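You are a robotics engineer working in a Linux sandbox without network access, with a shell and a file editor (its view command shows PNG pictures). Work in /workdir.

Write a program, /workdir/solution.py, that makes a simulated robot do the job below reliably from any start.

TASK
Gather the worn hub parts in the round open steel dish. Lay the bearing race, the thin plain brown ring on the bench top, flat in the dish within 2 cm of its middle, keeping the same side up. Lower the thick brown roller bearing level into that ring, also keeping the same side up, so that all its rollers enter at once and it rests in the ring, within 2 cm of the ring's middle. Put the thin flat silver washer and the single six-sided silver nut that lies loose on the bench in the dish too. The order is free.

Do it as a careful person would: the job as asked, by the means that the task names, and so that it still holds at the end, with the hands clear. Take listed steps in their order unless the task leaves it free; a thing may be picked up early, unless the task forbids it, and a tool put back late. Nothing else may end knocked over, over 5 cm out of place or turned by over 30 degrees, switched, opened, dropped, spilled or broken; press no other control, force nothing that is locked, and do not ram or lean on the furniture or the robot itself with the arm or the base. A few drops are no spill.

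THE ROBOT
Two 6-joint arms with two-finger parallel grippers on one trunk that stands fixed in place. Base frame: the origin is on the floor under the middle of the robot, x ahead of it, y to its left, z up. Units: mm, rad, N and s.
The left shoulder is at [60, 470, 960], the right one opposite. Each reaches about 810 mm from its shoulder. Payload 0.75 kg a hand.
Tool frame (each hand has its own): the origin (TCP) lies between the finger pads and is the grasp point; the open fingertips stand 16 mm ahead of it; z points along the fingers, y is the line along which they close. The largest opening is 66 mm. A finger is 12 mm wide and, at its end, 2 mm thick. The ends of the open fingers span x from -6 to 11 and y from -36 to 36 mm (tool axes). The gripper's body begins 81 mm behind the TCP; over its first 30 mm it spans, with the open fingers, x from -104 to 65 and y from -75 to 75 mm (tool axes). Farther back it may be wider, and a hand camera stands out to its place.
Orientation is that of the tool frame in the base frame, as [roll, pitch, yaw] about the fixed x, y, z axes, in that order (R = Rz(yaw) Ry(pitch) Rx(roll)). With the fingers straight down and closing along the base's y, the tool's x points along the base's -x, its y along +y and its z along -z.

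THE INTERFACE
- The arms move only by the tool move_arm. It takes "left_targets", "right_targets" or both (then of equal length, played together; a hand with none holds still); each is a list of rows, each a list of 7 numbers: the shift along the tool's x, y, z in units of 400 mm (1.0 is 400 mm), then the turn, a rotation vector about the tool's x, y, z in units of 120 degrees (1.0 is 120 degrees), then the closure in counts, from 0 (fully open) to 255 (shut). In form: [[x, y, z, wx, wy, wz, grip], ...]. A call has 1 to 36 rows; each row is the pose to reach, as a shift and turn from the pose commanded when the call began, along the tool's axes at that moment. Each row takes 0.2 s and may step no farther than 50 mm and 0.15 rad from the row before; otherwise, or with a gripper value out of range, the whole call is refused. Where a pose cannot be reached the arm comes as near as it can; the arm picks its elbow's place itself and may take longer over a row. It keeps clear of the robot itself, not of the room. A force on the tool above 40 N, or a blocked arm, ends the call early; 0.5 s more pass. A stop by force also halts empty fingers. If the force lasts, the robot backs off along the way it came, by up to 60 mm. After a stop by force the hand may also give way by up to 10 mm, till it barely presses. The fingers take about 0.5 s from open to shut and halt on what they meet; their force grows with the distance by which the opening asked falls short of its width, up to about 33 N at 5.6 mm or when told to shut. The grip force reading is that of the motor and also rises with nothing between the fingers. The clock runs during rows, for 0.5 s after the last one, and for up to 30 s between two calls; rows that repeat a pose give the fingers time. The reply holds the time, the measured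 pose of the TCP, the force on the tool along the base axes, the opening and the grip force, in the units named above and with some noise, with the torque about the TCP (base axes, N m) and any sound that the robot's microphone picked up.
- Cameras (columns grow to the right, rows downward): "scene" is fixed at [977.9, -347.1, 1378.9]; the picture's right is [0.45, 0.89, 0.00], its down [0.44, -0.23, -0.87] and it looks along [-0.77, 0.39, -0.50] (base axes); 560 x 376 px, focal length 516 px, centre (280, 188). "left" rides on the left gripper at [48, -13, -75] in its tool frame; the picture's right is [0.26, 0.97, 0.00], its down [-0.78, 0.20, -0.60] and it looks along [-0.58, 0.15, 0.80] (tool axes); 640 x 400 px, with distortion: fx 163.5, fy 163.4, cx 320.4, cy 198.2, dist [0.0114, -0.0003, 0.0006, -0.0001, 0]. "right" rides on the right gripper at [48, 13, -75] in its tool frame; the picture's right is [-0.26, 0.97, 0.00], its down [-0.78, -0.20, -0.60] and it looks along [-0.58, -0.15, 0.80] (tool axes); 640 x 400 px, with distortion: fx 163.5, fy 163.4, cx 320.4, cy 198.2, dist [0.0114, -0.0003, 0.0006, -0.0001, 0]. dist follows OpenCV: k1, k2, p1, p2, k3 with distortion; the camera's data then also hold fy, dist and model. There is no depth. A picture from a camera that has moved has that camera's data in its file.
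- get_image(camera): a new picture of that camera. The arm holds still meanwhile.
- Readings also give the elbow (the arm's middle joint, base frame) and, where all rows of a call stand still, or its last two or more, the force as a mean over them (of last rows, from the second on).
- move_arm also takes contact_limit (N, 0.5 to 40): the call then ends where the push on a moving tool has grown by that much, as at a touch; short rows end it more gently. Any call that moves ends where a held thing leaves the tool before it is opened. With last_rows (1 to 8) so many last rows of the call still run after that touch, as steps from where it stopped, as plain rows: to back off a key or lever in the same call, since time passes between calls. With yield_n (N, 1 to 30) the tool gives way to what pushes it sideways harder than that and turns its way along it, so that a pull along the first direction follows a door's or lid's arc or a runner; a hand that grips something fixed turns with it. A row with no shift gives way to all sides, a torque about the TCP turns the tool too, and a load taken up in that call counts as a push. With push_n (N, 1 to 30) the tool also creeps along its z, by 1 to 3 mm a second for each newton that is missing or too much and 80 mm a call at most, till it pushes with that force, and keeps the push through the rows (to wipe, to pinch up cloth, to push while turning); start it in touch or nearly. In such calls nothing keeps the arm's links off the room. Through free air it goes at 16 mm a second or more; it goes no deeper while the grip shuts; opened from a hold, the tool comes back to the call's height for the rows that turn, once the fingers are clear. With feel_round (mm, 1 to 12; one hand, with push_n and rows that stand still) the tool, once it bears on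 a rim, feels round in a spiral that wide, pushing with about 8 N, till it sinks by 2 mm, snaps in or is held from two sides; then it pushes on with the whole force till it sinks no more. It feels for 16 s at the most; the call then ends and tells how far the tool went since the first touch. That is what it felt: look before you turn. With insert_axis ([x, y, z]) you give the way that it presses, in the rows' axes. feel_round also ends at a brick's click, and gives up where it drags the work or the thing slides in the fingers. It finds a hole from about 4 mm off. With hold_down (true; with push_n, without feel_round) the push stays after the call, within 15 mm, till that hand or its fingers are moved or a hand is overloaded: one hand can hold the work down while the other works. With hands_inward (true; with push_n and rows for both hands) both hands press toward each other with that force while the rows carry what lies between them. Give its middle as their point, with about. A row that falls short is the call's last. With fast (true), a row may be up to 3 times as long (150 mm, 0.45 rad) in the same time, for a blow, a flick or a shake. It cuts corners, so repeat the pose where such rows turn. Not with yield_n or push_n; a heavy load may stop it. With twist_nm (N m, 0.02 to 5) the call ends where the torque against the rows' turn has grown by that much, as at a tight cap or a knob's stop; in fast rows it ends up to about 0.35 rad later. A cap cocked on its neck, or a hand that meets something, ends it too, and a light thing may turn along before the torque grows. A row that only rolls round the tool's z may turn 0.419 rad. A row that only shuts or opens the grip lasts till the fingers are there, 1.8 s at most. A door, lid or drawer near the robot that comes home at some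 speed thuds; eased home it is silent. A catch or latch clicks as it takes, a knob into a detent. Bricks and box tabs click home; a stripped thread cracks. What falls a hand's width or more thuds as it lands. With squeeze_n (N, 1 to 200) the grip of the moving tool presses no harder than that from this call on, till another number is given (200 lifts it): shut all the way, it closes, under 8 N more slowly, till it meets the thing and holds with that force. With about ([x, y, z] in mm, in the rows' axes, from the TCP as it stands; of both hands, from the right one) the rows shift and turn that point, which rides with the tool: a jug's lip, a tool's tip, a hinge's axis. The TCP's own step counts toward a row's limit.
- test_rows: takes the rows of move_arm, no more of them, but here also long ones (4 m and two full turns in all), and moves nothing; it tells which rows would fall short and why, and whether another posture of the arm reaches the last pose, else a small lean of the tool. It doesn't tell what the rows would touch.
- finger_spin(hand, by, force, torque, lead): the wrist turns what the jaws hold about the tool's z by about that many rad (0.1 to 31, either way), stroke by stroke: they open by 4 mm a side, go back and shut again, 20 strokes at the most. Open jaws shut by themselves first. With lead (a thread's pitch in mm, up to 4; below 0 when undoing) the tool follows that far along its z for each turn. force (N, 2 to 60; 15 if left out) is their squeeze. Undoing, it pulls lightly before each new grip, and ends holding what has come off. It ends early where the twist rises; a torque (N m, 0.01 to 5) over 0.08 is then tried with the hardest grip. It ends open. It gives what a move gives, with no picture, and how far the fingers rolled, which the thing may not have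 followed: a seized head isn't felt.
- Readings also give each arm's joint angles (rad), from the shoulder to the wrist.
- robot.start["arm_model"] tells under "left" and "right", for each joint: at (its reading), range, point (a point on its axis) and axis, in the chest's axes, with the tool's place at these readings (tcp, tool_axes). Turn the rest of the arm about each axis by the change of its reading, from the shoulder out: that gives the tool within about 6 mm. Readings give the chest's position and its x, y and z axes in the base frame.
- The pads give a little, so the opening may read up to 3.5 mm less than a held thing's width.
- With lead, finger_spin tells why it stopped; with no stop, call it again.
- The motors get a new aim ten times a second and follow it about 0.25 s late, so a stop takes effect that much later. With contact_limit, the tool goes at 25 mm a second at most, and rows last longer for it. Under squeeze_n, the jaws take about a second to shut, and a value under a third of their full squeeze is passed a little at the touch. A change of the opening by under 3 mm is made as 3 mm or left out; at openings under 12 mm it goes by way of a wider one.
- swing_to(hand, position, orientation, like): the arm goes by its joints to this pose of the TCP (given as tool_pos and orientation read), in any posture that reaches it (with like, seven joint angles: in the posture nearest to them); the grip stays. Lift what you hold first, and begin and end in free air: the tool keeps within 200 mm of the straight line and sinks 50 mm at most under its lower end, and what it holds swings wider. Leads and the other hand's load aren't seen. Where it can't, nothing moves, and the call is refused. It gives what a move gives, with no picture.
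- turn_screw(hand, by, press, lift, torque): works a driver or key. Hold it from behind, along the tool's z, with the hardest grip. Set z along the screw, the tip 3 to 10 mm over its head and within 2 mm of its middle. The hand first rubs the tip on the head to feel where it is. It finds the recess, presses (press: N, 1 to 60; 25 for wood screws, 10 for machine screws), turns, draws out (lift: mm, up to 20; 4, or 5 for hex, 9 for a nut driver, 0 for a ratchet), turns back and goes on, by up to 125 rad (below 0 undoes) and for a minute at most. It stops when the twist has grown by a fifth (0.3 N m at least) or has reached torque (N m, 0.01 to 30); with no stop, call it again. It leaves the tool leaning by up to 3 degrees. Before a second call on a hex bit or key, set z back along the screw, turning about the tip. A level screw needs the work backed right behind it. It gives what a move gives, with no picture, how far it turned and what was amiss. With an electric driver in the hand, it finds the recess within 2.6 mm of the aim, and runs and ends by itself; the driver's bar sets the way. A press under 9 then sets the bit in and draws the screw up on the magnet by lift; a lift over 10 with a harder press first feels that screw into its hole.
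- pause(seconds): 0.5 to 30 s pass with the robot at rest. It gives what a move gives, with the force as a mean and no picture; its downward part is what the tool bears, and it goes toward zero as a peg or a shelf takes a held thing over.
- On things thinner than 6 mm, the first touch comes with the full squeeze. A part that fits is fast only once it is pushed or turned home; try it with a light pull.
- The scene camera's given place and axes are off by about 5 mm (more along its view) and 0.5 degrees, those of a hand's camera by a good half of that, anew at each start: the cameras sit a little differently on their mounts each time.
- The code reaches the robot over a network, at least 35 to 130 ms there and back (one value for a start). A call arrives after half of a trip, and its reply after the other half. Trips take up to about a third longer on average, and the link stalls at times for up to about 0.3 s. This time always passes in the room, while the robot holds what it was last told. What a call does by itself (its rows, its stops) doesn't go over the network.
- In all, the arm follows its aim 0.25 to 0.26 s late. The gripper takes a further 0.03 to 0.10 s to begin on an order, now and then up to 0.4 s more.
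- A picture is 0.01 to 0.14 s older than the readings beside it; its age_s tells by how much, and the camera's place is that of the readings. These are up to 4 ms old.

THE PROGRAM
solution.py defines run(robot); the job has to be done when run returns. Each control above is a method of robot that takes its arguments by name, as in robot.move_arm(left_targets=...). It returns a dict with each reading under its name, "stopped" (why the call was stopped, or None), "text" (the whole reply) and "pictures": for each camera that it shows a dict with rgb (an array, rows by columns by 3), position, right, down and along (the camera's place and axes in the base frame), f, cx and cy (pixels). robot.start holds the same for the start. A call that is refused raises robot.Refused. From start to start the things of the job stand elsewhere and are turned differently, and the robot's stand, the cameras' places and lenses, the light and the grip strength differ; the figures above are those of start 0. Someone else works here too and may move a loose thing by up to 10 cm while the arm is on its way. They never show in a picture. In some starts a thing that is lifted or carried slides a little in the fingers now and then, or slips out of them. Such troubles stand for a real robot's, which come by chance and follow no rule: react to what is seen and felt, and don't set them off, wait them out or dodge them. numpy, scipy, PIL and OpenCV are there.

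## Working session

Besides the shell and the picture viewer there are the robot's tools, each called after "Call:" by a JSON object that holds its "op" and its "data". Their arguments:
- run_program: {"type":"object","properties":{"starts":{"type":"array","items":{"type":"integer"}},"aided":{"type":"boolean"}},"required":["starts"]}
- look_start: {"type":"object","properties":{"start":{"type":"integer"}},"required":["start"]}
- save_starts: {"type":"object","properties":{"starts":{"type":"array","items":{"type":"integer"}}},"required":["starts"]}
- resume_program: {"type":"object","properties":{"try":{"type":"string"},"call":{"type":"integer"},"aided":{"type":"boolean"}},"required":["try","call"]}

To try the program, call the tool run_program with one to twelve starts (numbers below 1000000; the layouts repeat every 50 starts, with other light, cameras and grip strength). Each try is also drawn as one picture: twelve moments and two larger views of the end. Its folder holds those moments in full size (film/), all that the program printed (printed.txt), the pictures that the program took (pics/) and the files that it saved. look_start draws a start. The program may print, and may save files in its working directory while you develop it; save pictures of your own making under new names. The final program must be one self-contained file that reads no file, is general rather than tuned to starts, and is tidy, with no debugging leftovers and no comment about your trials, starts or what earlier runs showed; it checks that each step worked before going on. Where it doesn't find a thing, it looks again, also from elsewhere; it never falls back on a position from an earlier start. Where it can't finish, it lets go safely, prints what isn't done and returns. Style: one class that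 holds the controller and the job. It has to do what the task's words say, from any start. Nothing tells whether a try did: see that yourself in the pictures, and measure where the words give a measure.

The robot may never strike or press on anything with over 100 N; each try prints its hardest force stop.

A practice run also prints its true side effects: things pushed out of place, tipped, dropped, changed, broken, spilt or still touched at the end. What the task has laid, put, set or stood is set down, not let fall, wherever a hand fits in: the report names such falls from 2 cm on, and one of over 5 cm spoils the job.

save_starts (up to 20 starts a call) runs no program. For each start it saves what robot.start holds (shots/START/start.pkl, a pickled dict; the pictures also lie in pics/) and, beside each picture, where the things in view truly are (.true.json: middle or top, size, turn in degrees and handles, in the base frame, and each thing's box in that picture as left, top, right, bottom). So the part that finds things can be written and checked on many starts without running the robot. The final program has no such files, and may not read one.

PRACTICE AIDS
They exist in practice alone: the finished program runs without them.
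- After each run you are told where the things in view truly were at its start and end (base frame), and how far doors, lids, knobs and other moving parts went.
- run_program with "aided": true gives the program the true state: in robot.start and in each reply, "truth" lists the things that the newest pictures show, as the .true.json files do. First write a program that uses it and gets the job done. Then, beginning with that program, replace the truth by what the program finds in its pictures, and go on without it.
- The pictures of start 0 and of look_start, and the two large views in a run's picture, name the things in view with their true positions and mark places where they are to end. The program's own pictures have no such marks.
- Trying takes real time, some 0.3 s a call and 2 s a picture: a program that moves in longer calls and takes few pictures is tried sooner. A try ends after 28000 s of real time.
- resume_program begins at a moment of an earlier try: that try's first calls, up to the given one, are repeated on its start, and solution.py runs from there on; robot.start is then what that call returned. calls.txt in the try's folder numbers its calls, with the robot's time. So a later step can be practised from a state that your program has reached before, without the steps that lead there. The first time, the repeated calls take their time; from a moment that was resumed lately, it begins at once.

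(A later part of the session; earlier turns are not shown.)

```bash
cd /workdir && sed -n 1,430p core.py
```

```text
"""Gather the bearing race, the roller bearing, the washer and the nut in the steel dish."""
from collections import Counter, namedtuple
from itertools import combinations
from types import SimpleNamespace

import cv2
import numpy as np
from scipy.ndimage import map_coordinates
from scipy.optimize import minimize
from scipy.spatial.transform import Rotation

HANDS = ("right", "left")
SIDE = {"right": -1, "left": 1}
UP = np.array([0.0, 0.0, 1.0])
BENCH = 900.0
MAP_CORNER, MAP_SHAPE = np.array([200.0, -600.0]), (520, 1200)

# Arm: the joints that move, and by how much each trails its aim (rad) when it turns up or down.
JOINTS = [0, 1, 3, 4, 5, 6]
LAGS = 1e-3 * np.array([[-2.5, -1.0, -8.5, -2.0, -2.5, -3.0], [2.5, 10.0, 9.5, 3.0, 4.5, 2.0]])
LAGS_PER_MM_OF_REACH = 1e-5 * np.array([[0, 2.1, 1.5, 0, 0, 0], [0, 7.1, 1.1, 0, 0, 0]])
OPEN, FULL_SQUEEZE = 66.0, 200.0

# Outline of a finger as (x, distance out from its pad, z) in the tool frame.
TIP_HEEL, TIP_LENGTH = np.array([8.0, 0.0, 15.5]), 9.5
FINGER_EDGES = (((15.5, 17.4, -20.0), (8.7, 4.4, 12.0), 14),
                ((5.6, 0.0, 15.5), (0.4, 0.0, 15.5), 8),
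                ((-3.1, 0.4, 11.0), (-17.6, 4.4, -30.0), 14))
FINGER_HULL = np.array([[8, 0, 15.5], [-1.5, 0, 15.5], [8, 3, 15.5], [-1.5, 3, 15.5],
                        [20, 25, -41], [25, 26, -58], [25, 26, -66], [24, 5, -60],
                        [-22, 7, -63], [-22, 25, -63]], float)

# Each thing's size and its round edges as (radius, height, +1 if more silvery outside, slant of
# the face beside it). For the parts also the grip: the openings before and after it, the widths
# that show a hold, the heights of fingertips and contact, and where the middle lies sideways.
THINGS = {
    "dish": SimpleNamespace(
        radius=75.5, height=42.0, hollow=(58.5, 72.0),
        edges=((63.2, 13.5, -1, -1.2), (74.8, 41.8, -1, 0))),
    "race": SimpleNamespace(
        radius=32.7, foot=32.7, height=14.0, hollow=(26.9, 31.0),
        edges=((32.0, 13.6, 0.5, 0), (26.9, 0.3, -1, -1.2), (32.6, 0.0, 1, 1.57)),
        opening=24.0, release=13.0, held=(1.0, 13.0), squeeze=FULL_SQUEEZE,
        tips=4.0, contact=10.0, sides=(-30.0, 30.0)),
    "bearing": SimpleNamespace(
        radius=28.5, foot=24.0, height=17.0, hollow=(0, 0),
        edges=((15.4, 16.4, 1, 0), (22.6, 16.9, -1, 0), (28.4, 14.9, 0, 0)),
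        opening=OPEN, release=OPEN, held=(48.0, 60.0), squeeze=FULL_SQUEEZE,
        tips=11.5, contact=14.5, sides=(0.0,)),
    "washer": SimpleNamespace(
        radius=13.1, foot=13.1, height=2.0, hollow=(0, 0),
        edges=((13.1, 2.0, -1, 0), (8.6, 2.0, 1, 0)),
        opening=40.0, release=31.0, held=(19.0, 29.0), squeeze=11.0,
        tips=0.0, contact=1.3, sides=(0.0,)),
    "nut": SimpleNamespace(
        radius=11.0, foot=10.0, height=11.0, hollow=(0, 0),
        edges=((5.5, 11.0, 1, 0), (9.7, 10.7, -1, 0)),
        opening=38.0, release=27.0, held=(7.0, 24.0), squeeze=FULL_SQUEEZE,
        tips=2.5, contact=7.0, sides=(0.0,)),
}
ORDER, SMALL = ("washer", "nut", "race", "bearing"), ("washer", "nut")
FLOOR, FLOOR_RADIUS, SEAT, CARRY = BENCH + 14, 63.0, 3.5, BENCH + 61
WORK_MIDDLE, WORK_REACH = np.array([450.0, -70.0]), np.array([225.0, 450.0])
LEANS = np.radians([6, 13, 20, 27, 33, 39, 45, 50, 55])
SKEWS = np.radians([0, -20, 20, -40, 40, -65, 65, -90, 90])
LEVEL = np.eye(3)
FAINT, CLEAR, SURE = 0.33, 0.52, 0.66
FIRM, TOO_TIGHT = 300, 60.0

Pose = namedtuple("Pose", "p R")


def turn(vector):
    return Rotation.from_rotvec(vector).as_matrix()


def turn_of(matrix):
    return Rotation.from_matrix(matrix).as_rotvec()


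def cross_matrices(vectors):
    return np.cross(np.eye(3), vectors[:, None, :])


def leaning(heading, lean):
    """Tool axes with the fingers leaning from straight down toward a heading, closing level."""
    ahead = np.array([np.cos(heading), np.sin(heading), 0.0])
    z = ahead * np.sin(lean) - UP * np.cos(lean)
    y = np.cross(UP, ahead)
    return np.column_stack([np.cross(y, z), y, z])


def on_finger(points, side, width):
    return (np.asarray(points, float) + [0, width / 2, 0]) * [1, side, 1]


def plane_grid(corner, shape, step, z):
    x, y = np.meshgrid(*(c + step * np.arange(n) for c, n in zip(corner, shape)), indexing="ij")
    return np.dstack([x, y, np.full_like(x, z)]).astype(np.float32)


def pixels(view, local):
    """Pixel of each point given in the camera's own axes."""
    depth = np.maximum(local[..., 2], 1e-3)
    x, y = np.clip(local[..., 0] / depth, -9, 9), np.clip(local[..., 1] / depth, -9, 9)
    k1, k2, p1, p2, k3 = view.dist
    r2 = np.minimum(x * x + y * y, 8)
    gain = 1 + r2 * (k1 + r2 * (k2 + r2 * k3))
    u = x * gain + 2 * p1 * x * y + p2 * (r2 + 2 * x * x)
    v = y * gain + p1 * (r2 + 2 * y * y) + 2 * p2 * x * y
    return np.stack([u * view.fx + view.cx, v * view.fy + view.cy], -1)


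def project(view, points):
    return pixels(view, (points - view.p.astype(points.dtype)) @ view.R.astype(points.dtype))


def fineness(uv):
    """Picture pixels per grid step along the coarser direction."""
    a, b = np.gradient(uv, axis=0), np.gradient(uv, axis=1)
    area = np.abs(a[..., 0] * b[..., 1] - a[..., 1] * b[..., 0])
    return area / (np.sqrt((a * a + b * b).sum(2)) + 1e-6)


def masked_blur(image, weight, sigma):
    return (cv2.GaussianBlur(image * weight, (0, 0), sigma)
            / (cv2.GaussianBlur(weight, (0, 0), sigma) + 1e-4))


def flatten(view):
    """Store the view's picture of the bench grain as seen from above, 1 mm a pixel."""
    uv = project(view, plane_grid(MAP_CORNER, MAP_SHAPE, 1.0, BENCH))
    fine = fineness(uv)
    valid = (cv2.remap(view.mask, uv, None, cv2.INTER_NEAREST) > 0) & (fine > 0.2)
    weight = valid.astype(np.float32)
    grey = np.log(view.rgb.mean(2, dtype=np.float32) + 12)
    if valid.any() and np.median(fine[valid]) > 1:
        grey = cv2.GaussianBlur(grey, (0, 0), 0.8)
    top = cv2.remap(grey, uv, None, cv2.INTER_CUBIC)
    grain = (masked_blur(top, weight, 0.9) - masked_blur(top, weight, 4)) * weight
    view.grain = grain / np.sqrt(cv2.GaussianBlur(grain ** 2, (0, 0), 4) + 0.015 ** 2)
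    view.valid = valid.astype(np.uint8)
    view.detail = (np.minimum(fine, 1) * weight)[::8, ::8]
    view.flat_pose = view.p.copy(), view.R.copy()


def clutter_map(views):
    """A map of the bench that marks the red and blue trays, whose sockets pass for small parts."""
    grid, marks = plane_grid(MAP_CORNER, MAP_SHAPE, 1.0, BENCH), np.zeros(MAP_SHAPE, np.uint8)
    for view in views:
        top = cv2.remap(view.rgb, project(view, grid), None, cv2.INTER_LINEAR)
        red, green, blue = cv2.split(top)
        marks |= view.valid & (np.maximum(red, blue) > 2.0 * green + 20)
    marks = cv2.morphologyEx(marks, cv2.MORPH_CLOSE, np.ones((45, 45), np.uint8))
    return cv2.dilate(cv2.erode(marks, np.ones((9, 9), np.uint8)), np.ones((25, 25), np.uint8))


def peak_offset(around):
    """Sub-pixel offset of the summit in a 3 x 3 block, or None where it is no clear summit."""
    n = around.astype(float)
    mixed = (n[2, 2] + n[0, 0] - n[0, 2] - n[2, 0]) / 4
    bend = -np.array([[n[2, 1] + n[0, 1] - 2 * n[1, 1], mixed],
                      [mixed, n[1, 2] + n[1, 0] - 2 * n[1, 1]]])
    if np.linalg.det(bend) < 1e-7:
        return None
    offset = np.linalg.solve(bend, [(n[2, 1] - n[0, 1]) / 2, (n[1, 2] - n[1, 0]) / 2])
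    return offset if np.abs(offset).max() <= 1 else None


def link_views(view, other, coarse):
    """Sight lines of two views that meet at the same spots of the bench, or None."""
    half, reach, step, least, slack = (16, 36, 16, 0.3, 3.0) if coarse else (11, 4, 11, 0.45, 1.2)
    box = np.ones((2 * half + 1, 2 * half + 1), np.uint8)
    usable = cv2.erode(view.valid, box, borderValue=0)
    usable &= other.valid if coarse else cv2.erode(other.valid, box, borderValue=0)
    padded, span, pairs = np.pad(other.grain, reach), half + 2 * reach + 1, []
    for i, j in np.argwhere(usable[::step, ::step]) * step:
        patch = view.grain[i - half:i + half + 1, j - half:j + half + 1]
        score = cv2.matchTemplate(padded[i - half:i + span, j - half:j + span], patch,
                                  cv2.TM_CCOEFF_NORMED)
        _, best, _, (c, r) = cv2.minMaxLoc(score)
        if best > least and 0 < min(r, c) and max(r, c) < 2 * reach:
            offset = peak_offset(score[r - 1:r + 2, c - 1:c + 2])
            if offset is not None:
                pairs.append([i, j, i + r - reach + offset[0], j + c - reach + offset[1]])
    if len(pairs) < 10:
        return None
    pairs = np.array(pairs)
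    _, agree = cv2.findHomography(pairs[:, :2], pairs[:, 2:], cv2.RANSAC, slack, maxIters=3000)
    if agree is None or agree.sum() < 10:
        return None
    ends = []
    for v, cells in zip((view, other), np.hsplit(pairs[agree[:, 0] > 0], 2)):
        spots = np.column_stack([MAP_CORNER + cells, np.full(len(cells), BENCH)])
        rays = (spots - v.flat_pose[0]) @ v.flat_pose[1]
        ends.append((v, rays / np.linalg.norm(rays, axis=1, keepdims=True)))
    return sorted(ends, key=lambda end: (end[0].p[2] - BENCH) / end[0].fx)


def link_terms(link):
    """Misses of a link's sight lines, their weights and their slopes by both views' poses."""
    (a, rays_a), (b, rays_b) = link
    down = rays_a @ a.R.T
    length = (BENCH - a.p[2]) / down[:, 2]
    toward = a.p + down * length[:, None] - b.p
    distance = np.linalg.norm(toward, axis=1)
    toward /= distance[:, None]
    seen = rays_b @ b.R.T
    along_bench = np.eye(3) - down[:, :, None] / down[:, 2, None, None] * UP
    across = (np.eye(3) - toward[:, :, None] * toward[:, None, :]) / distance[:, None, None]
    swing = -length[:, None, None] * along_bench @ cross_matrices(down)
    slopes = ((a, across @ np.concatenate([along_bench, swing], 2)),
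              (b, np.concatenate([-across, cross_matrices(seen)], 2)))
    miss = toward - seen
    noise = np.maximum(0.35 / b.fx, 0.25 / distance) ** 2
    excess = (miss ** 2).sum(1) / noise
    return miss, 1 / noise / (1 + excess / max(1.0, 3 * np.median(excess))), slopes


def adjust(views, links, rounds=6):
    """Shift and turn the views so that all links agree, as near to their readings as may be."""
    slot = {id(v): slice(6 * k, 6 * k + 6) for k, v in enumerate(views)}
    same_camera = np.array([[a.camera == b.camera for b in views] for a in views])
    shared = np.concatenate([v.shared_doubt for v in views])
    own = np.concatenate([v.own_doubt for v in views])
    trust = np.linalg.inv(np.kron(same_camera, np.eye(6)) * np.outer(shared, shared)
                          + np.diag(own ** 2))
    for _ in range(rounds):
        off = np.concatenate([np.r_[v.p - v.guess[0], turn_of(v.R @ v.guess[1].T)] for v in views])
        normal, pull = trust.copy(), trust @ off
        for link in links:
            miss, weight, slopes = link_terms(link)
            slopes = [(slot[id(v)], slope) for v, slope in slopes if id(v) in slot]
            for row, slope in slopes:
                weighted = (slope * weight[:, None, None]).reshape(-1, 6).T
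                pull[row] += weighted @ miss.ravel()
                for column, other in slopes:
                    normal[row, column] += weighted @ other.reshape(-1, 6)
        for v, step in zip(views, -np.linalg.solve(normal, pull).reshape(-1, 6)):
            v.p, v.R = v.p + step[:3], turn(step[3:]) @ v.R


def tie(views):
    """Set these views right together by the bench grain, and note each one's number of matches."""
    for coarse in (True, False, False):
        for view in views:
            flatten(view)
        links = [link_views(later, earlier, coarse) for earlier, later in combinations(views, 2)]
        links = [link for link in links if link and len(link[0][1]) >= 25]
        adjust(views, links)
    for view in views:
        view.support = sum(len(rays) for link in links for end, rays in link if end is view)


def fit_mount(views, place, axes):
    """Where the camera sits in the tool frame, from the open fingers' outline in its pictures."""
    grey = np.mean([np.sqrt(v.rgb.mean(2)) for v in views], 0)
    grey = cv2.GaussianBlur(grey, (0, 0), 0.7)
    points, onward, sides = [], [], []
    for side in (-1, 1):
        for first, last, count in FINGER_EDGES:
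            edge = on_finger(np.linspace(first, last, count), side, views[0].width)
            points.append(edge)
            onward.append(edge + 0.01 * (edge[-1] - edge[0]))
            sides += [side] * count
    points, onward = np.vstack(points), np.vstack(onward)

    def contrast(shifts, gap):
        at = place + np.atleast_2d(shifts)[:, None]
        uv = pixels(views[0], (points - at) @ axes)
        along = pixels(views[0], (onward - at) @ axes) - uv
        out = along[..., ::-1] * [-1, 1] * np.array(sides)[:, None]
        out *= gap / np.linalg.norm(out, axis=-1, keepdims=True)
        outside, inside = (map_coordinates(grey, (uv + o).T[::-1], order=1) for o in (out, -out))
        return np.clip(outside - inside, -1, 4).mean(0)

    steps = np.arange(-10, 10.1, 1.0)
    shifts = np.stack(np.meshgrid(steps, steps, steps), -1).reshape(-1, 3)
    shift = shifts[contrast(shifts, 2.0).argmax()]
    simplex = shift + np.vstack([np.zeros(3), 0.7 * np.eye(3)])
    return place + minimize(lambda s: -contrast(s, 0.8)[0], shift, method="Nelder-Mead",
                            options={"initial_simplex": simplex, "xatol": 0.03}).x


def edge_field(rgb):
    """For each pixel: the direction of its edge (as a doubled angle) and the way to more silver."""
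    red, green, blue = cv2.split(np.log(rgb.astype(np.float32) + 12))
    tones = [(red + green + blue) / 3, 1.5 * (blue - red), 0.9 * (red + blue - 2 * green)]
    tones = cv2.GaussianBlur(np.dstack(tones), (0, 0), 0.6)
    slope = (cv2.Sobel(tones, -1, 1, 0) + 1j * cv2.Sobel(tones, -1, 0, 1)) / 8
    energy = (np.abs(slope) ** 2).sum(2)
    scale = (energy + cv2.GaussianBlur(energy, (0, 0), 2)) / 2 + 0.008 ** 2
    fields = (slope ** 2).sum(2) / scale, slope[..., :2].sum(2) / np.sqrt(scale)
    return np.dstack(fields).astype(np.complex64).view(np.float32)


def edge_score(thing, views, feet, tilt, count):
    """How well the thing's round edges fit with its foot at each place, and how much is seen."""
    radii, heights, signs, slants = np.array(thing.edges, np.float32).T[..., None]
    around = np.linspace(0, 2 * np.pi, count, endpoint=False)
    rims, faces = (np.dstack([r * np.cos(around), r * np.sin(around), z + 0 * around]) @ tilt.T
                   for r, z in ((radii, heights), (np.sin(slants), np.cos(slants))))
    evidence, seen = np.zeros((2, len(feet)))
    on_wood = 0.4 * (feet[:, 2, None, None] < BENCH + 5).astype(np.float32)
    for view in views:
        local = ((feet - view.p) @ view.R).astype(np.float32)
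        inside = np.flatnonzero(np.abs(pixels(view, local) / [view.cx, view.cy] - 1).max(1) < 1.3)
        for first in range(0, len(inside), 2000):
            some = inside[first:first + 2000]
            points = local[some, None, None] + (rims @ view.R).astype(np.float32)
            uv = pixels(view, points).reshape(len(some), -1, 2)
            spots = uv.view(np.complex64).reshape(points.shape[:3])
            outward = 1j * (np.roll(spots, -1, 2) - np.roll(spots, 1, 2))
            length = np.abs(outward) + 1e-6
            field = cv2.remap(view.field, uv, None, cv2.INTER_LINEAR).view(np.complex64)
            lines, silver = np.moveaxis(field, 2, 0).reshape(2, *spots.shape)
            weight = np.minimum(length * count / (4 * np.pi * radii), 1)
            weight *= cv2.remap(view.mask, uv, None, cv2.INTER_NEAREST).reshape(spots.shape) > 0
            weight *= np.einsum("neki,eki->nek", points, (faces @ view.R).astype(np.float32)) < 0
            undo = np.conj(outward) / length
            bent = undo ** 2
            bent -= ((bent * weight).sum((1, 2)) / (weight.sum((1, 2)) + 1e-6))[:, None, None]
            agree = (lines * bent + on_wood[some] * signs * silver * undo).real
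            evidence[some] += (agree * weight).mean((1, 2))
            seen[some] += (np.abs(bent) ** 2 * weight).mean((1, 2))
    return evidence / (seen + 0.2) / (1 + 0.7 * on_wood[:, 0, 0]), seen


def ranked_poses(thing, views, options):
    """The best seen pose of each option (a tilt, its feet and their penalties), the best first."""
    finds, count = [], 16 if thing.radius < 20 else 24
    for tilt, feet, penalty in options:
        if len(feet):
            scores = edge_score(thing, views, feet, tilt, count)[0] - penalty
            finds.append((scores.max(), Pose(feet[scores.argmax()], tilt)))
    return [pose for _, pose in sorted(finds, key=lambda found: -found[0])]


def refine(thing, views, pose, loose):
    """Shift a pose sideways, and where loose also raise and tilt it, to its best score."""
    def varied(step):
        step = np.r_[step, 0, 0, 0][:5]
        R = turn(np.r_[step[3:], 0] / thing.radius) @ pose.R
        return Pose(pose.p + step[:3] + (pose.R - R)[:, 2] * thing.height, R)

    def cost(step):
        p, R = varied(step)
        return 0.001 * step @ step - edge_score(thing, views, p[None], R, 48)[0][0]

    simplex = np.eye(6, 5, -1) if loose else np.eye(3, 2, -1)
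    result = minimize(cost, simplex[0], method="Nelder-Mead",
                      options={"initial_simplex": simplex, "xatol": 0.05, "fatol": 1e-3})
    return -result.fun, varied(result.x)


def slope_of(pose):
    return np.degrees(np.arccos(np.clip(pose.R[2, 2], -1, 1)))


def apart(a, b):
    return np.linalg.norm((a - b)[..., :2], axis=-1)


def circle(count):
    angles = np.linspace(0, 2 * np.pi, count, endpoint=False)
    return np.column_stack([np.cos(angles), np.sin(angles), 0 * angles])


def outline(view, thing, pose, heights, margin):
    """A picture-sized mask of what the thing covers between these heights."""
    rims = np.vstack([circle(24) * (thing.radius + margin) + UP * z for z in heights])
    corners = project(view, pose.p + rims @ pose.R.T).round().astype(np.int32)
    return cv2.fillConvexPoly(np.zeros_like(view.mask), cv2.convexHull(corners), 255)


def hand_points(hand, inner, outer):
    """Points on the fingers, sweeping between two openings, and on the rail and the camera."""
    back = np.arange(0, 78, 3.0)
    points = [np.column_stack([x, side * y, 15.5 - back])
              for x in (8 + 0.21 * back, np.maximum(-1.5 - 0.35 * back, -23))
              for y in (inner / 2 + 0.1 * back, outer / 2 + np.minimum(3 + 0.4 * back, 26))
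              for side in (-1, 1)]
    rail = [(x, y, -81) for x in (24, -24) for y in range(-75, 76, 5)]
    camera = [(x, -SIDE[hand] * y, z) for y in range(1, 27, 5)
              for x, z in ((42, -80), (49, -75), (56, -69), (61, -75), (65, -82))]
    return np.vstack(points + [rail, camera])


def clearance(points, poses):
    """Least distance from a set of points, or from each of many sets, to the things."""
    least = np.full(points.shape[:-2], 99.0)
    for name, (p, R) in poses.items():
        thing, local = THINGS[name], (points - p) @ R
        r, z = np.hypot(local[..., 0], local[..., 1]), local[..., 2]
        hollow = np.interp(z, (0, thing.height), thing.hollow)
        beside = np.maximum(np.maximum(r - thing.radius, hollow - r), 0)
        least = np.minimum(least, np.hypot(beside, np.maximum(z - thing.height, 0)).min(-1))
    return least


def crowding(points, poses):
    """The cost of having the hand's points there: high near other things, infinite in the bench."""
    height = points[:, 2].min() - BENCH
    gap = min(clearance(points, poses), height + 10)
    return (max(0, 9 - gap) / 2) ** 2 + TOO_TIGHT * (gap < 1.5) if height > -2 else np.inf


def propped(thing, feet, poses):
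    """Tilts at which a thing could rest on the others, each with the places where it could."""
    for name in set(poses) - {"dish"}:
        below, off = THINGS[name], apart(feet, poses[name].p)
        on_top = feet[(below.hollow[0] / 2 <= off) & (off < below.radius)]
        yield LEVEL, on_top * [1, 1, 0] + UP * (poses[name].p[2] + below.height)
    slopes = np.radians((15, 30) if thing.radius < 20 else (7, 14, 21, 29, 38, 49, 61, 75))
    feet = feet[clearance(feet[:, None], poses) < thing.radius + 4]
    for slope in slopes:
        for hinge in circle(int(6 + 18 * slope)):
            tilt, raised = turn(hinge * slope), feet + UP * thing.foot * np.sin(slope)
            rim = circle(16) * thing.radius @ tilt.T
            yield tilt, raised[clearance(raised[:, None] + rim[rim[:, 2] > 0], poses) < 3]


def places_in_dish(name, middle, others):
    """Free places and their costs: the race near the middle, small parts out of its way."""
    size = THINGS[name].radius
    if name == "race":
        rings = [(radius, 0, (radius / 7) ** 2) for radius in (1, 5, 8, 10)]
    else:
        rings = [(FLOOR_RADIUS - 4 - size - inset, lift, 0.3 * inset + 0.8 * lift)
                 for inset in (0, 3, 6) for lift in (0, 6, 12)]
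```

```bash
cd /workdir && sed -n 430,860p core.py
```

```text
                 for inset in (0, 3, 6) for lift in (0, 6, 12)]
    places = np.vstack([middle + radius * circle(24) + UP * lift for radius, lift, _ in rings])
    gaps = np.full(len(places), 10.0)
    for other, p in others.items():
        gaps = np.minimum(gaps, apart(places, p) - THINGS[other].radius - size)
    costs = np.repeat([cost for _, _, cost in rings], 24) + ((10 - gaps) / 3.5) ** 2
    if name in SMALL and "race" not in others:
        costs += [2 * places_in_dish("race", middle, {**others, name: p})[1].min(initial=12)
                  for p in places]
    return places[gaps > 0], costs[gaps > 0]


def grip_on(thing, lean, side):
    """The tool's pose in the frame of a rightly gripped part, whose origin is its foot."""
    rise, tip = thing.contact - thing.tips, TIP_LENGTH
    back = -rise * np.tan(lean + 0.21)
    front = min(rise / np.tan(lean),
                tip * np.cos(lean) - (rise - tip * np.sin(lean)) * np.tan(lean - 0.34))
    ahead = (back + front) / 2 if thing.tips else np.interp(lean, (0.1, 0.35), (2.2, -0.3))
    R = leaning(0, lean)
    return Pose(np.array([-ahead, -side, thing.tips]) - R @ TIP_HEEL, R)


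def holding(part, heading, grip):
    """The tool's pose that has a part at its pose, seen from a heading."""
    R = part.R @ turn(UP * heading)
    return Pose(part.p + R @ grip.p, R @ grip.R)


def strain(arm, p, R):
    """How awkward a true tool pose is for the arm; infinite where it is out of safe reach."""
    fingers = (R @ arm.twist.T)[:, 2]
    wrist = p - arm.shift - arm.hand_length * fingers - arm.shoulder
    span, out = np.linalg.norm(wrist), np.hypot(*wrist[:2])
    if not 190 < span < 600:
        return np.inf
    pitch = np.arctan2(wrist[2], out) - np.arccos(span / 606)
    bend = np.arccos(fingers @ np.r_[wrist[:2] / out * np.cos(pitch), np.sin(pitch)])
    excess = np.array([(span - 565) / 14, (270 - span) / 30, (0.7 - bend) / 0.15])
    return (np.maximum(excess, 0) ** 2).sum() if bend > 0.3 else np.inf


def forward(arm, angles):
    """Tool place, tool axes and Jacobian at these joint angles."""
    R, t, axes, pivots = np.eye(3), np.zeros(3), [], []
    steps = turn(arm.axes * (angles - arm.zero)[:, None])
    for axis, pivot, step in zip(arm.axes, arm.pivots, steps):
        axes.append(R @ axis)
        pivots.append(R @ pivot + t)
        t, R = t + R @ (pivot - step @ pivot), R @ step
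    p = R @ arm.tcp + t
    return p, R @ arm.tool_axes, np.hstack([np.cross(axes, p - np.array(pivots)), axes]).T


def inverse(arm, p, R, angles, limits=(-9, 9)):
    """Joint angles near the given ones that bring the tool to this pose, or nearest to it."""
    scale = np.array([1, 1, 1, 200, 200, 200.0])
    for _ in range(40):
        now, axes, jacobian = forward(arm, angles)
        jacobian = jacobian * scale[:, None]
        miss = np.r_[p - now, turn_of(R @ axes.T)] * scale
        step = np.linalg.solve(jacobian.T @ jacobian + 25 * np.eye(6), jacobian.T @ miss)
        angles = np.clip(angles + step / max(1, np.abs(step).max() / 0.2), *limits)
        if np.abs(step).max() < 2e-5:
            break
    return angles


def true_pose(arm, angles):
    """The tool's pose at these joint readings, set right by what the hand's camera has shown."""
    p, R, _ = forward(arm, angles + arm.bias)
    return Pose(p + arm.shift, R @ arm.twist)


def fit_bias(arm):
    """The errors of the joint readings that best explain where the camera has found the tool."""
    scale = np.array([1, 1, 1, 400, 400, 400.0])
    doubt = np.repeat([0.04, 2.0, 0.01, 4.0], [6, 3, 3, 3])
    normal, pull = np.diag(doubt ** -2), np.zeros(15)
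    for angles, seen in arm.fixes[-24:]:
        p, R, jacobian = forward(arm, angles + arm.bias)
        miss = (np.r_[seen.p - p, turn_of(seen.R @ R.T)] + jacobian @ arm.bias) * scale
        slopes = np.hstack([jacobian, np.kron(np.eye(2), R), np.eye(6, 3)]) * scale[:, None]
        normal += slopes.T @ slopes
        pull += slopes.T @ miss
    return np.linalg.solve(normal, pull)[:6]


def short_steps(arm, first, last):
    """Joint aims from after the first to the last, near enough together for one row each."""
    (p0, R0, _), (p1, R1, _) = forward(arm, first), forward(arm, last)
    if np.linalg.norm(p1 - p0) < 46 and np.linalg.norm(turn_of(R0.T @ R1)) < 0.14:
        return [last]
    middle = (first + last) / 2
    return short_steps(arm, first, middle) + short_steps(arm, middle, last)


def lags_at(arm, p):
    return LAGS + LAGS_PER_MM_OF_REACH * np.linalg.norm((p - arm.shoulder)[:2])


class Gatherer:
    """The controller and the job."""

    def __init__(self, robot):
        self.robot = robot
        self.reply = robot.start
        self.keys = []
        self.clutter = None
        self.poses = {}
        self.sightings = {}
        self.set_down = set()
        self.free_places = []
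        self.failed_stances = []
        self.active = None
        self.arms = {hand: self.describe_arm(hand) for hand in HANDS}

    # ---- moving ----

    def describe_arm(self, hand):
        start = self.robot.start
        model, chest = start["arm_model"][hand], np.array(start["chest position"])
        axes, pivots = np.array(model["axis"])[JOINTS], np.array(model["point"])[JOINTS] + chest
        limits = np.array(model["range"])[JOINTS].T.copy()
        limits[0, 2] = 0.4
        arm = SimpleNamespace(
            zero=np.array(model["at"])[JOINTS], limits=limits, pivots=pivots,
            axes=axes / np.linalg.norm(axes, axis=1, keepdims=True),
            tcp=model["tcp"] + chest, tool_axes=turn(turn_of(np.array(model["tool_axes"]).T)),
            shoulder=pivots[1], hand_length=np.linalg.norm(model["tcp"] + chest - pivots[4]),
            closure=0, fixes=[], bias=np.zeros(6), shift=np.zeros(3), twist=np.eye(3))
        p, R = self.reading(hand)
        arm.aim = arm.zero - lags_at(arm, p).mean(0)
        picture = start["pictures"][hand]
        camera_axes = np.column_stack([picture[k] for k in ("right", "down", "along")])
        arm.mount = R.T @ (picture["position"] - p), turn(turn_of(R.T @ camera_axes))
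        return arm

    def reading(self, hand):
        return (np.array(self.reply[hand + "_tool_pos"], float),
                Rotation.from_euler("xyz", self.reply[hand + "_orientation"]).as_matrix())

    def pose(self, hand):
        return true_pose(self.arms[hand], self.angles(hand))

    def angles(self, hand):
        coarse = np.array(self.reply[hand + "_joint angles"])[JOINTS]
        return inverse(self.arms[hand], *self.reading(hand), coarse)

    def width(self, hand):
        return self.reply[hand + "_gripper_width"]

    def play(self, hand, aims, **options):
        """Run through these joint aims; False if the robot stopped on the way."""
        arm = self.arms[hand]
        aims = [aim for pair in zip([arm.aim] + aims, aims) for aim in short_steps(arm, *pair)]
        for first in range(0, len(aims), 36):
            chunk, rows = aims[first:first + 36], []
            p0, R0, _ = forward(arm, arm.aim)
            for aim in chunk:
                p, R, _ = forward(arm, aim)
                row = [*(R0.T @ (p - p0) / 400), *(turn_of(R0.T @ R) / np.radians(120))]
                rows.append([float(value) for value in row] + [arm.closure])
            self.reply = self.robot.move_arm(**{hand + "_targets": rows}, **options)
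            arm.aim = chunk[-1]
            if self.reply["stopped"]:
                arm.aim = self.angles(hand) - lags_at(arm, self.reading(hand)[0]).mean(0)
                return False
        return True

    def drive(self, hand, path, free=True, **options):
        """Move through these joint angles, aiming each joint past its friction."""
        arm, start = self.arms[hand], self.angles(hand)
        lag = goal = start - arm.aim
        anchor, way, aims = start, np.zeros(6), []
        for angles in path:
            lags = lags_at(arm, forward(arm, angles)[0])
            moving = np.abs(angles - anchor) > 0.001
            way = np.where(moving, np.sign(angles - anchor), way)
            anchor = np.where(moving, angles, anchor)
            goal = np.where(way > 0, np.minimum(start - arm.aim, lags[0]),
                            np.where(way < 0, np.maximum(start - arm.aim, lags[1]), goal))
            if len(path) > 2:
                goal = np.where(way > 0, lags[0], np.where(way < 0, lags[1], goal))
            lag = lag + np.clip(goal - lag, -0.025, 0.025)
            aims.append(angles - lag)
        while np.abs(goal - lag).max() > 1e-6:
            lag = lag + np.clip(goal - lag, -0.025, 0.025)
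            aims.append(angles - lag)
        done = self.play(hand, aims + aims[-1:], **options)
        if done and free:
            now = self.angles(hand)
            moved = (way != 0) & (np.abs(now - start) > 0.004)
            surplus = now - arm.aim - np.where(way > 0, *lags)
            arm.aim = arm.aim + 0.3 * moved * np.clip(surplus, -0.015, 0.015)
        return done

    def follow(self, hand, poses, step=20.0, **options):
        """Move through true poses on straight lines."""
        arm, (p0, R0), path = self.arms[hand], self.pose(hand), [self.angles(hand)]
        for p1, R1 in poses:
            swing = turn_of(R0.T @ R1)
            count = int(max(np.linalg.norm(p1 - p0) / step, np.linalg.norm(swing) / 0.09)) + 1
            for share in np.arange(1, count + 1) / count:
                p, R = p0 + (p1 - p0) * share - arm.shift, R0 @ turn(swing * share) @ arm.twist.T
                path.append(inverse(arm, p, R, path[-1] + arm.bias, arm.limits) - arm.bias)
            p0, R0 = p1, R1
        return self.drive(hand, path[1:], **options)

    def nudge(self, hand, p, R, **options):
        """Correct a small miss, sparing the stiff shoulder at the cost of a slight turn."""
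        (now, axes), angles = self.pose(hand), self.angles(hand)
        scale = np.array([1, 1, 1, 90, 90, 90.0])
        jacobian = forward(self.arms[hand], angles + self.arms[hand].bias)[2] * scale[:, None]
        miss = np.r_[p - now, turn_of(R @ axes.T)] * scale
        for damping in ([25, 1e9, 25, 25, 25, 25], [25, 4000, 25, 25, 25, 25]):
            step = np.linalg.solve(jacobian.T @ jacobian + np.diag(damping), jacobian.T @ miss)
            if np.linalg.norm(jacobian @ step - miss) < 1.8:
                break
        return self.drive(hand, [angles + step], **options)

    def settle(self, hand, p, R, across=1.0, upright=2.0, tries=5):
        """Move to a true pose in free air and correct until the readings agree."""
        for attempt in range(tries + 1):
            now, axes = self.pose(hand)
            miss, askew = now - p, np.linalg.norm(turn_of(R.T @ axes))
            if np.linalg.norm(miss[:2]) < across and abs(miss[2]) < upright and askew < 0.025:
                return True
            if attempt == tries:
                return False
            if np.linalg.norm(miss) > 9 or askew > 0.05:
                self.follow(hand, [(p, R)], step=12.0)
            else:
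                self.nudge(hand, p, R)

    def set_fingers(self, hand, width, **options):
        arm = self.arms[hand]
        arm.closure = int(round(255 * (1 - np.clip(width / OPEN, 0, 1))))
        self.play(hand, [arm.aim] * 3, **options)

    def shut(self, hand, squeeze):
        """Close the fingers with this force and wait until they stand."""
        for _ in range(5):
            width = self.width(hand)
            self.set_fingers(hand, 0, squeeze_n=squeeze)
            if self.width(hand) > width - 1:
                return

    # ---- seeing ----

    def snap(self, camera):
        """Take a picture and give it as a view at the pose that the readings suggest."""
        picture = self.robot.get_image(camera=camera)["pictures"][camera]
        R = turn(turn_of(np.column_stack([picture[k] for k in ("right", "down", "along")])))
        view = SimpleNamespace(
            camera=camera, rgb=picture["rgb"], field=edge_field(picture["rgb"]),
            p=np.array(picture["position"], float), R=R,
            fx=picture["f"], fy=picture.get("fy", picture["f"]),
            cx=picture["cx"] - 0.5, cy=picture["cy"] - 0.5,
            dist=[float(k) for k in picture.get("dist", [0] * 5)],
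            mask=np.full(picture["rgb"].shape[:2], 255, np.uint8),
            shared_doubt=np.repeat([6.0, 0.01], 3), own_doubt=np.repeat([0.1, 1e-4], 3))
        if camera in HANDS:
            arm = self.arms[camera]
            place, axes = arm.mount
            view.width = self.width(camera)
            view.angles = inverse(arm, self.reading(camera)[0], R @ axes.T, self.angles(camera))
            tool = true_pose(arm, view.angles)
            view.p, view.R = tool.p + tool.R @ place, tool.R @ axes
            view.shared_doubt = np.repeat([0.0, 0.0] if arm.fixes else [6.0, 0.07], 3)
            view.own_doubt = np.repeat([0.7, 0.003] if arm.fixes else [1.5, 0.012], 3)
            self.mask_fingers(view, 4 if arm.fixes else 12)
        view.guess = view.p.copy(), view.R.copy()
        return view

    def mask_fingers(self, view, margin):
        place, axes = self.arms[view.camera].mount
        view.mask[:] = 255
        for side in (-1, 1):
            corners = pixels(view, (on_finger(FINGER_HULL, side, view.width) - place) @ axes)
            cv2.fillConvexPoly(view.mask, cv2.convexHull(corners.round().astype(np.int32)), 0)
        view.mask[int(view.cy + view.fy * 0.7):] = 0
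        view.mask = cv2.erode(view.mask, np.ones((2 * margin + 1, 2 * margin + 1), np.uint8))

    def register(self, view):
        """Fix the view's true pose by the bench grain that earlier views show too."""
        for coarse in (True, False, False):
            flatten(view)
            overlap = [(np.minimum(view.detail, key.detail) ** 2).sum() for key in self.keys]
            nearest = [self.keys[k] for k in np.argsort(overlap)[::-1][:3 if coarse else 4]]
            links = [link for link in (link_views(view, key, coarse) for key in nearest) if link]
            if links:
                adjust([view], links)
        view.support = sum(len(link[0][1]) for link in links)

    def learn_pose(self, view):
        arm = self.arms[view.camera]
        place, axes = arm.mount
        seen = Pose(view.p - view.R @ axes.T @ place, view.R @ axes.T)
        arm.fixes.append((view.angles, seen))
        arm.bias = fit_bias(arm)
        p, R, _ = forward(arm, view.angles + arm.bias)
        arm.shift, arm.twist = seen.p - p, R.T @ seen.R

    def look(self, hand):
        """A view from a hand; where the bench grain fixes it well, the arm learns from it."""
        view = self.snap(hand)
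        self.register(view)
        if view.support < (60 if np.linalg.norm(view.p - view.guess[0]) < 3.5 else FIRM):
            view.p, view.R = view.guess
            return view
        self.learn_pose(view)
        if view.support > FIRM and view.width > OPEN - 4 and len(self.keys) < 24:
            self.keys.append(view)
        return view

    def sweep(self, hand, y):
        """Picture the bench along a line, and find the camera's place on the hand."""
        arm, views = self.arms[hand], []
        for x, z, lean in ((330, 1110, 3), (420, 1105, 12), (480, 1085, 26)):
            R = leaning(np.radians(-15 * SIDE[hand]), np.radians(lean))
            self.follow(hand, [(np.array([x, y, z], float), R)], step=28.0)
            views.append(self.snap(hand))
        self.park(hand)
        place, axes = arm.mount
        arm.mount = fit_mount(views, place, axes), axes
        for view in views:
            view.p = view.p + view.R @ axes.T @ (arm.mount[0] - place)
            view.guess = view.p.copy(), view.R.copy()
            self.mask_fingers(view, 4)
        tie(views)
        return views

    def survey(self):
        """Picture the bench from above and learn the arms' true poses; False if they stay unsure."""
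        for y in (190, 240, 140):
            views = [self.snap("scene")]
            for hand in HANDS:
                views += self.sweep(hand, y * SIDE[hand])
            tie(views)
            if all(view.support > FIRM for view in views[1:]):
                for view in views:
                    flatten(view)
                    if view.camera in HANDS:
                        self.learn_pose(view)
                self.keys, self.clutter = views, clutter_map(views[1:])
                return True
        return False

    def park(self, hand):
        p, R = self.pose(hand)
        home = np.array([330.0, 400.0 * SIDE[hand], 1100.0])
        self.follow(hand, [(home, leaning(np.radians(-15 * SIDE[hand]), 0.1))], step=28.0)

    def inside(self, name):
        return ({name, "dish"} <= set(self.poses) and name != "dish"
                and apart(self.poses[name].p, self.poses["dish"].p) < FLOOR_RADIUS)

    def in_race(self, name, p):
        return name == "bearing" and "race" in self.poses and apart(p, self.poses["race"].p) < 9

    def ground_of(self, name):
        return FLOOR if self.inside(name) else BENCH

    def neighbours(self, name, ground):
        """The other things on this ground; in the dish, race and bearing may share a place."""
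        return {other: pose for other, pose in self.poses.items()
                if other != name != "dish" and self.ground_of(other) == ground
                and (ground == BENCH or {name, other} != {"bearing", "race"})}

    def unhidden(self, view, name, ground):
        """The view without what the other known things cover of this ground."""
        mask = view.mask.copy()
        if ground == FLOOR:
            mask &= outline(view, THINGS["dish"], self.poses["dish"], [THINGS["dish"].height], 0)
        for other, pose in self.neighbours(name, ground).items():
            mask &= ~outline(view, THINGS[other], pose, [0, THINGS[other].height], 0.5)
        return SimpleNamespace(**{**vars(view), "mask": mask})

    def resting_places(self, name, middle, reach, ground):
        """A grid of places round a point where a thing's foot could stand."""
        thing, reach = THINGS[name], np.broadcast_to(reach, 2)
        step = 1.0 if reach[0] < 15 else 1.6 if name in SMALL else 2.2
        feet = plane_grid(middle[:2] - reach, (2 * reach / step + 1).astype(int), step, ground)
        feet = feet.reshape(-1, 3).astype(float)
        if ground == FLOOR:
            return feet[apart(feet, self.poses["dish"].p) < FLOOR_RADIUS + 6 - thing.radius]
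        cells = (feet[:, :2] - MAP_CORNER).T
        return feet[map_coordinates(self.clutter, cells, order=0, cval=1) == 0]

    def find(self, name, views, middle, reach, ground, tumbled=False):
        """Score and pose of a thing within reach of a point: level, or also tilted if tumbled."""
        thing, feet = THINGS[name], self.resting_places(name, middle, reach, ground)
        views = [self.unhidden(view, name, ground) for view in views]
        options = [(LEVEL, feet + np.outer(self.in_race(name, feet), UP * SEAT), 0.0)]
        if tumbled:
            others = {other: pose for other, pose in self.poses.items() if other != name}
            options += [(tilt, places, 0.05) for tilt, places in propped(thing, feet, others)]
        if tumbled and name == "nut":
            options += [(turn(hinge * np.pi / 2), feet + UP * 9.5, 0.05) for hinge in circle(12)]
        best = -9.0, None
        for pose in ranked_poses(thing, views, options)[:4]:
            tilted = slope_of(pose) > 1
            score, pose = refine(thing, views, pose, loose=tilted)
            if score - 0.05 * tilted > best[0]:
                best = score - 0.05 * tilted, pose
        log("find", name, reach, best[0], best[1] and best[1].p, best[1] and slope_of(best[1]))
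        return best

    def in_sight(self, name, views):
        (p, R), ground = self.poses[name], self.ground_of(name)
        views = [self.unhidden(view, name, ground) for view in views]
        return edge_score(THINGS[name], views, p[None], R, 24)[1][0] > 0.35

    def track(self, name, views, closely=False):
        """Look for a thing where it was and, if it has gone, round about; True if it is seen."""
        last, ground = self.poses[name], self.ground_of(name)
        due = name == "dish" or self.in_sight(name, views)
        if not (due or closely):
            return False
        lay_level = slope_of(last) < 1 and last.p[2] < ground + SEAT + 1
        score, pose = self.find(name, views, last.p, 7, ground, closely or not lay_level)
        if due and score < CLEAR:
            for other_ground in {ground, BENCH}:
                far_score, far = self.find(name, views, last.p, 125, other_ground)
                if far_score > max(CLEAR + 0.06, score + 0.15):
                    score, pose = far_score, far
        if name == "dish" and score > CLEAR and apart(pose.p, last.p) > 6:
            self.sightings.clear()
            for other in list(filter(self.inside, ORDER)):
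                self.poses[other] = Pose(self.poses[other].p + pose.p - last.p, self.poses[other].R)
```

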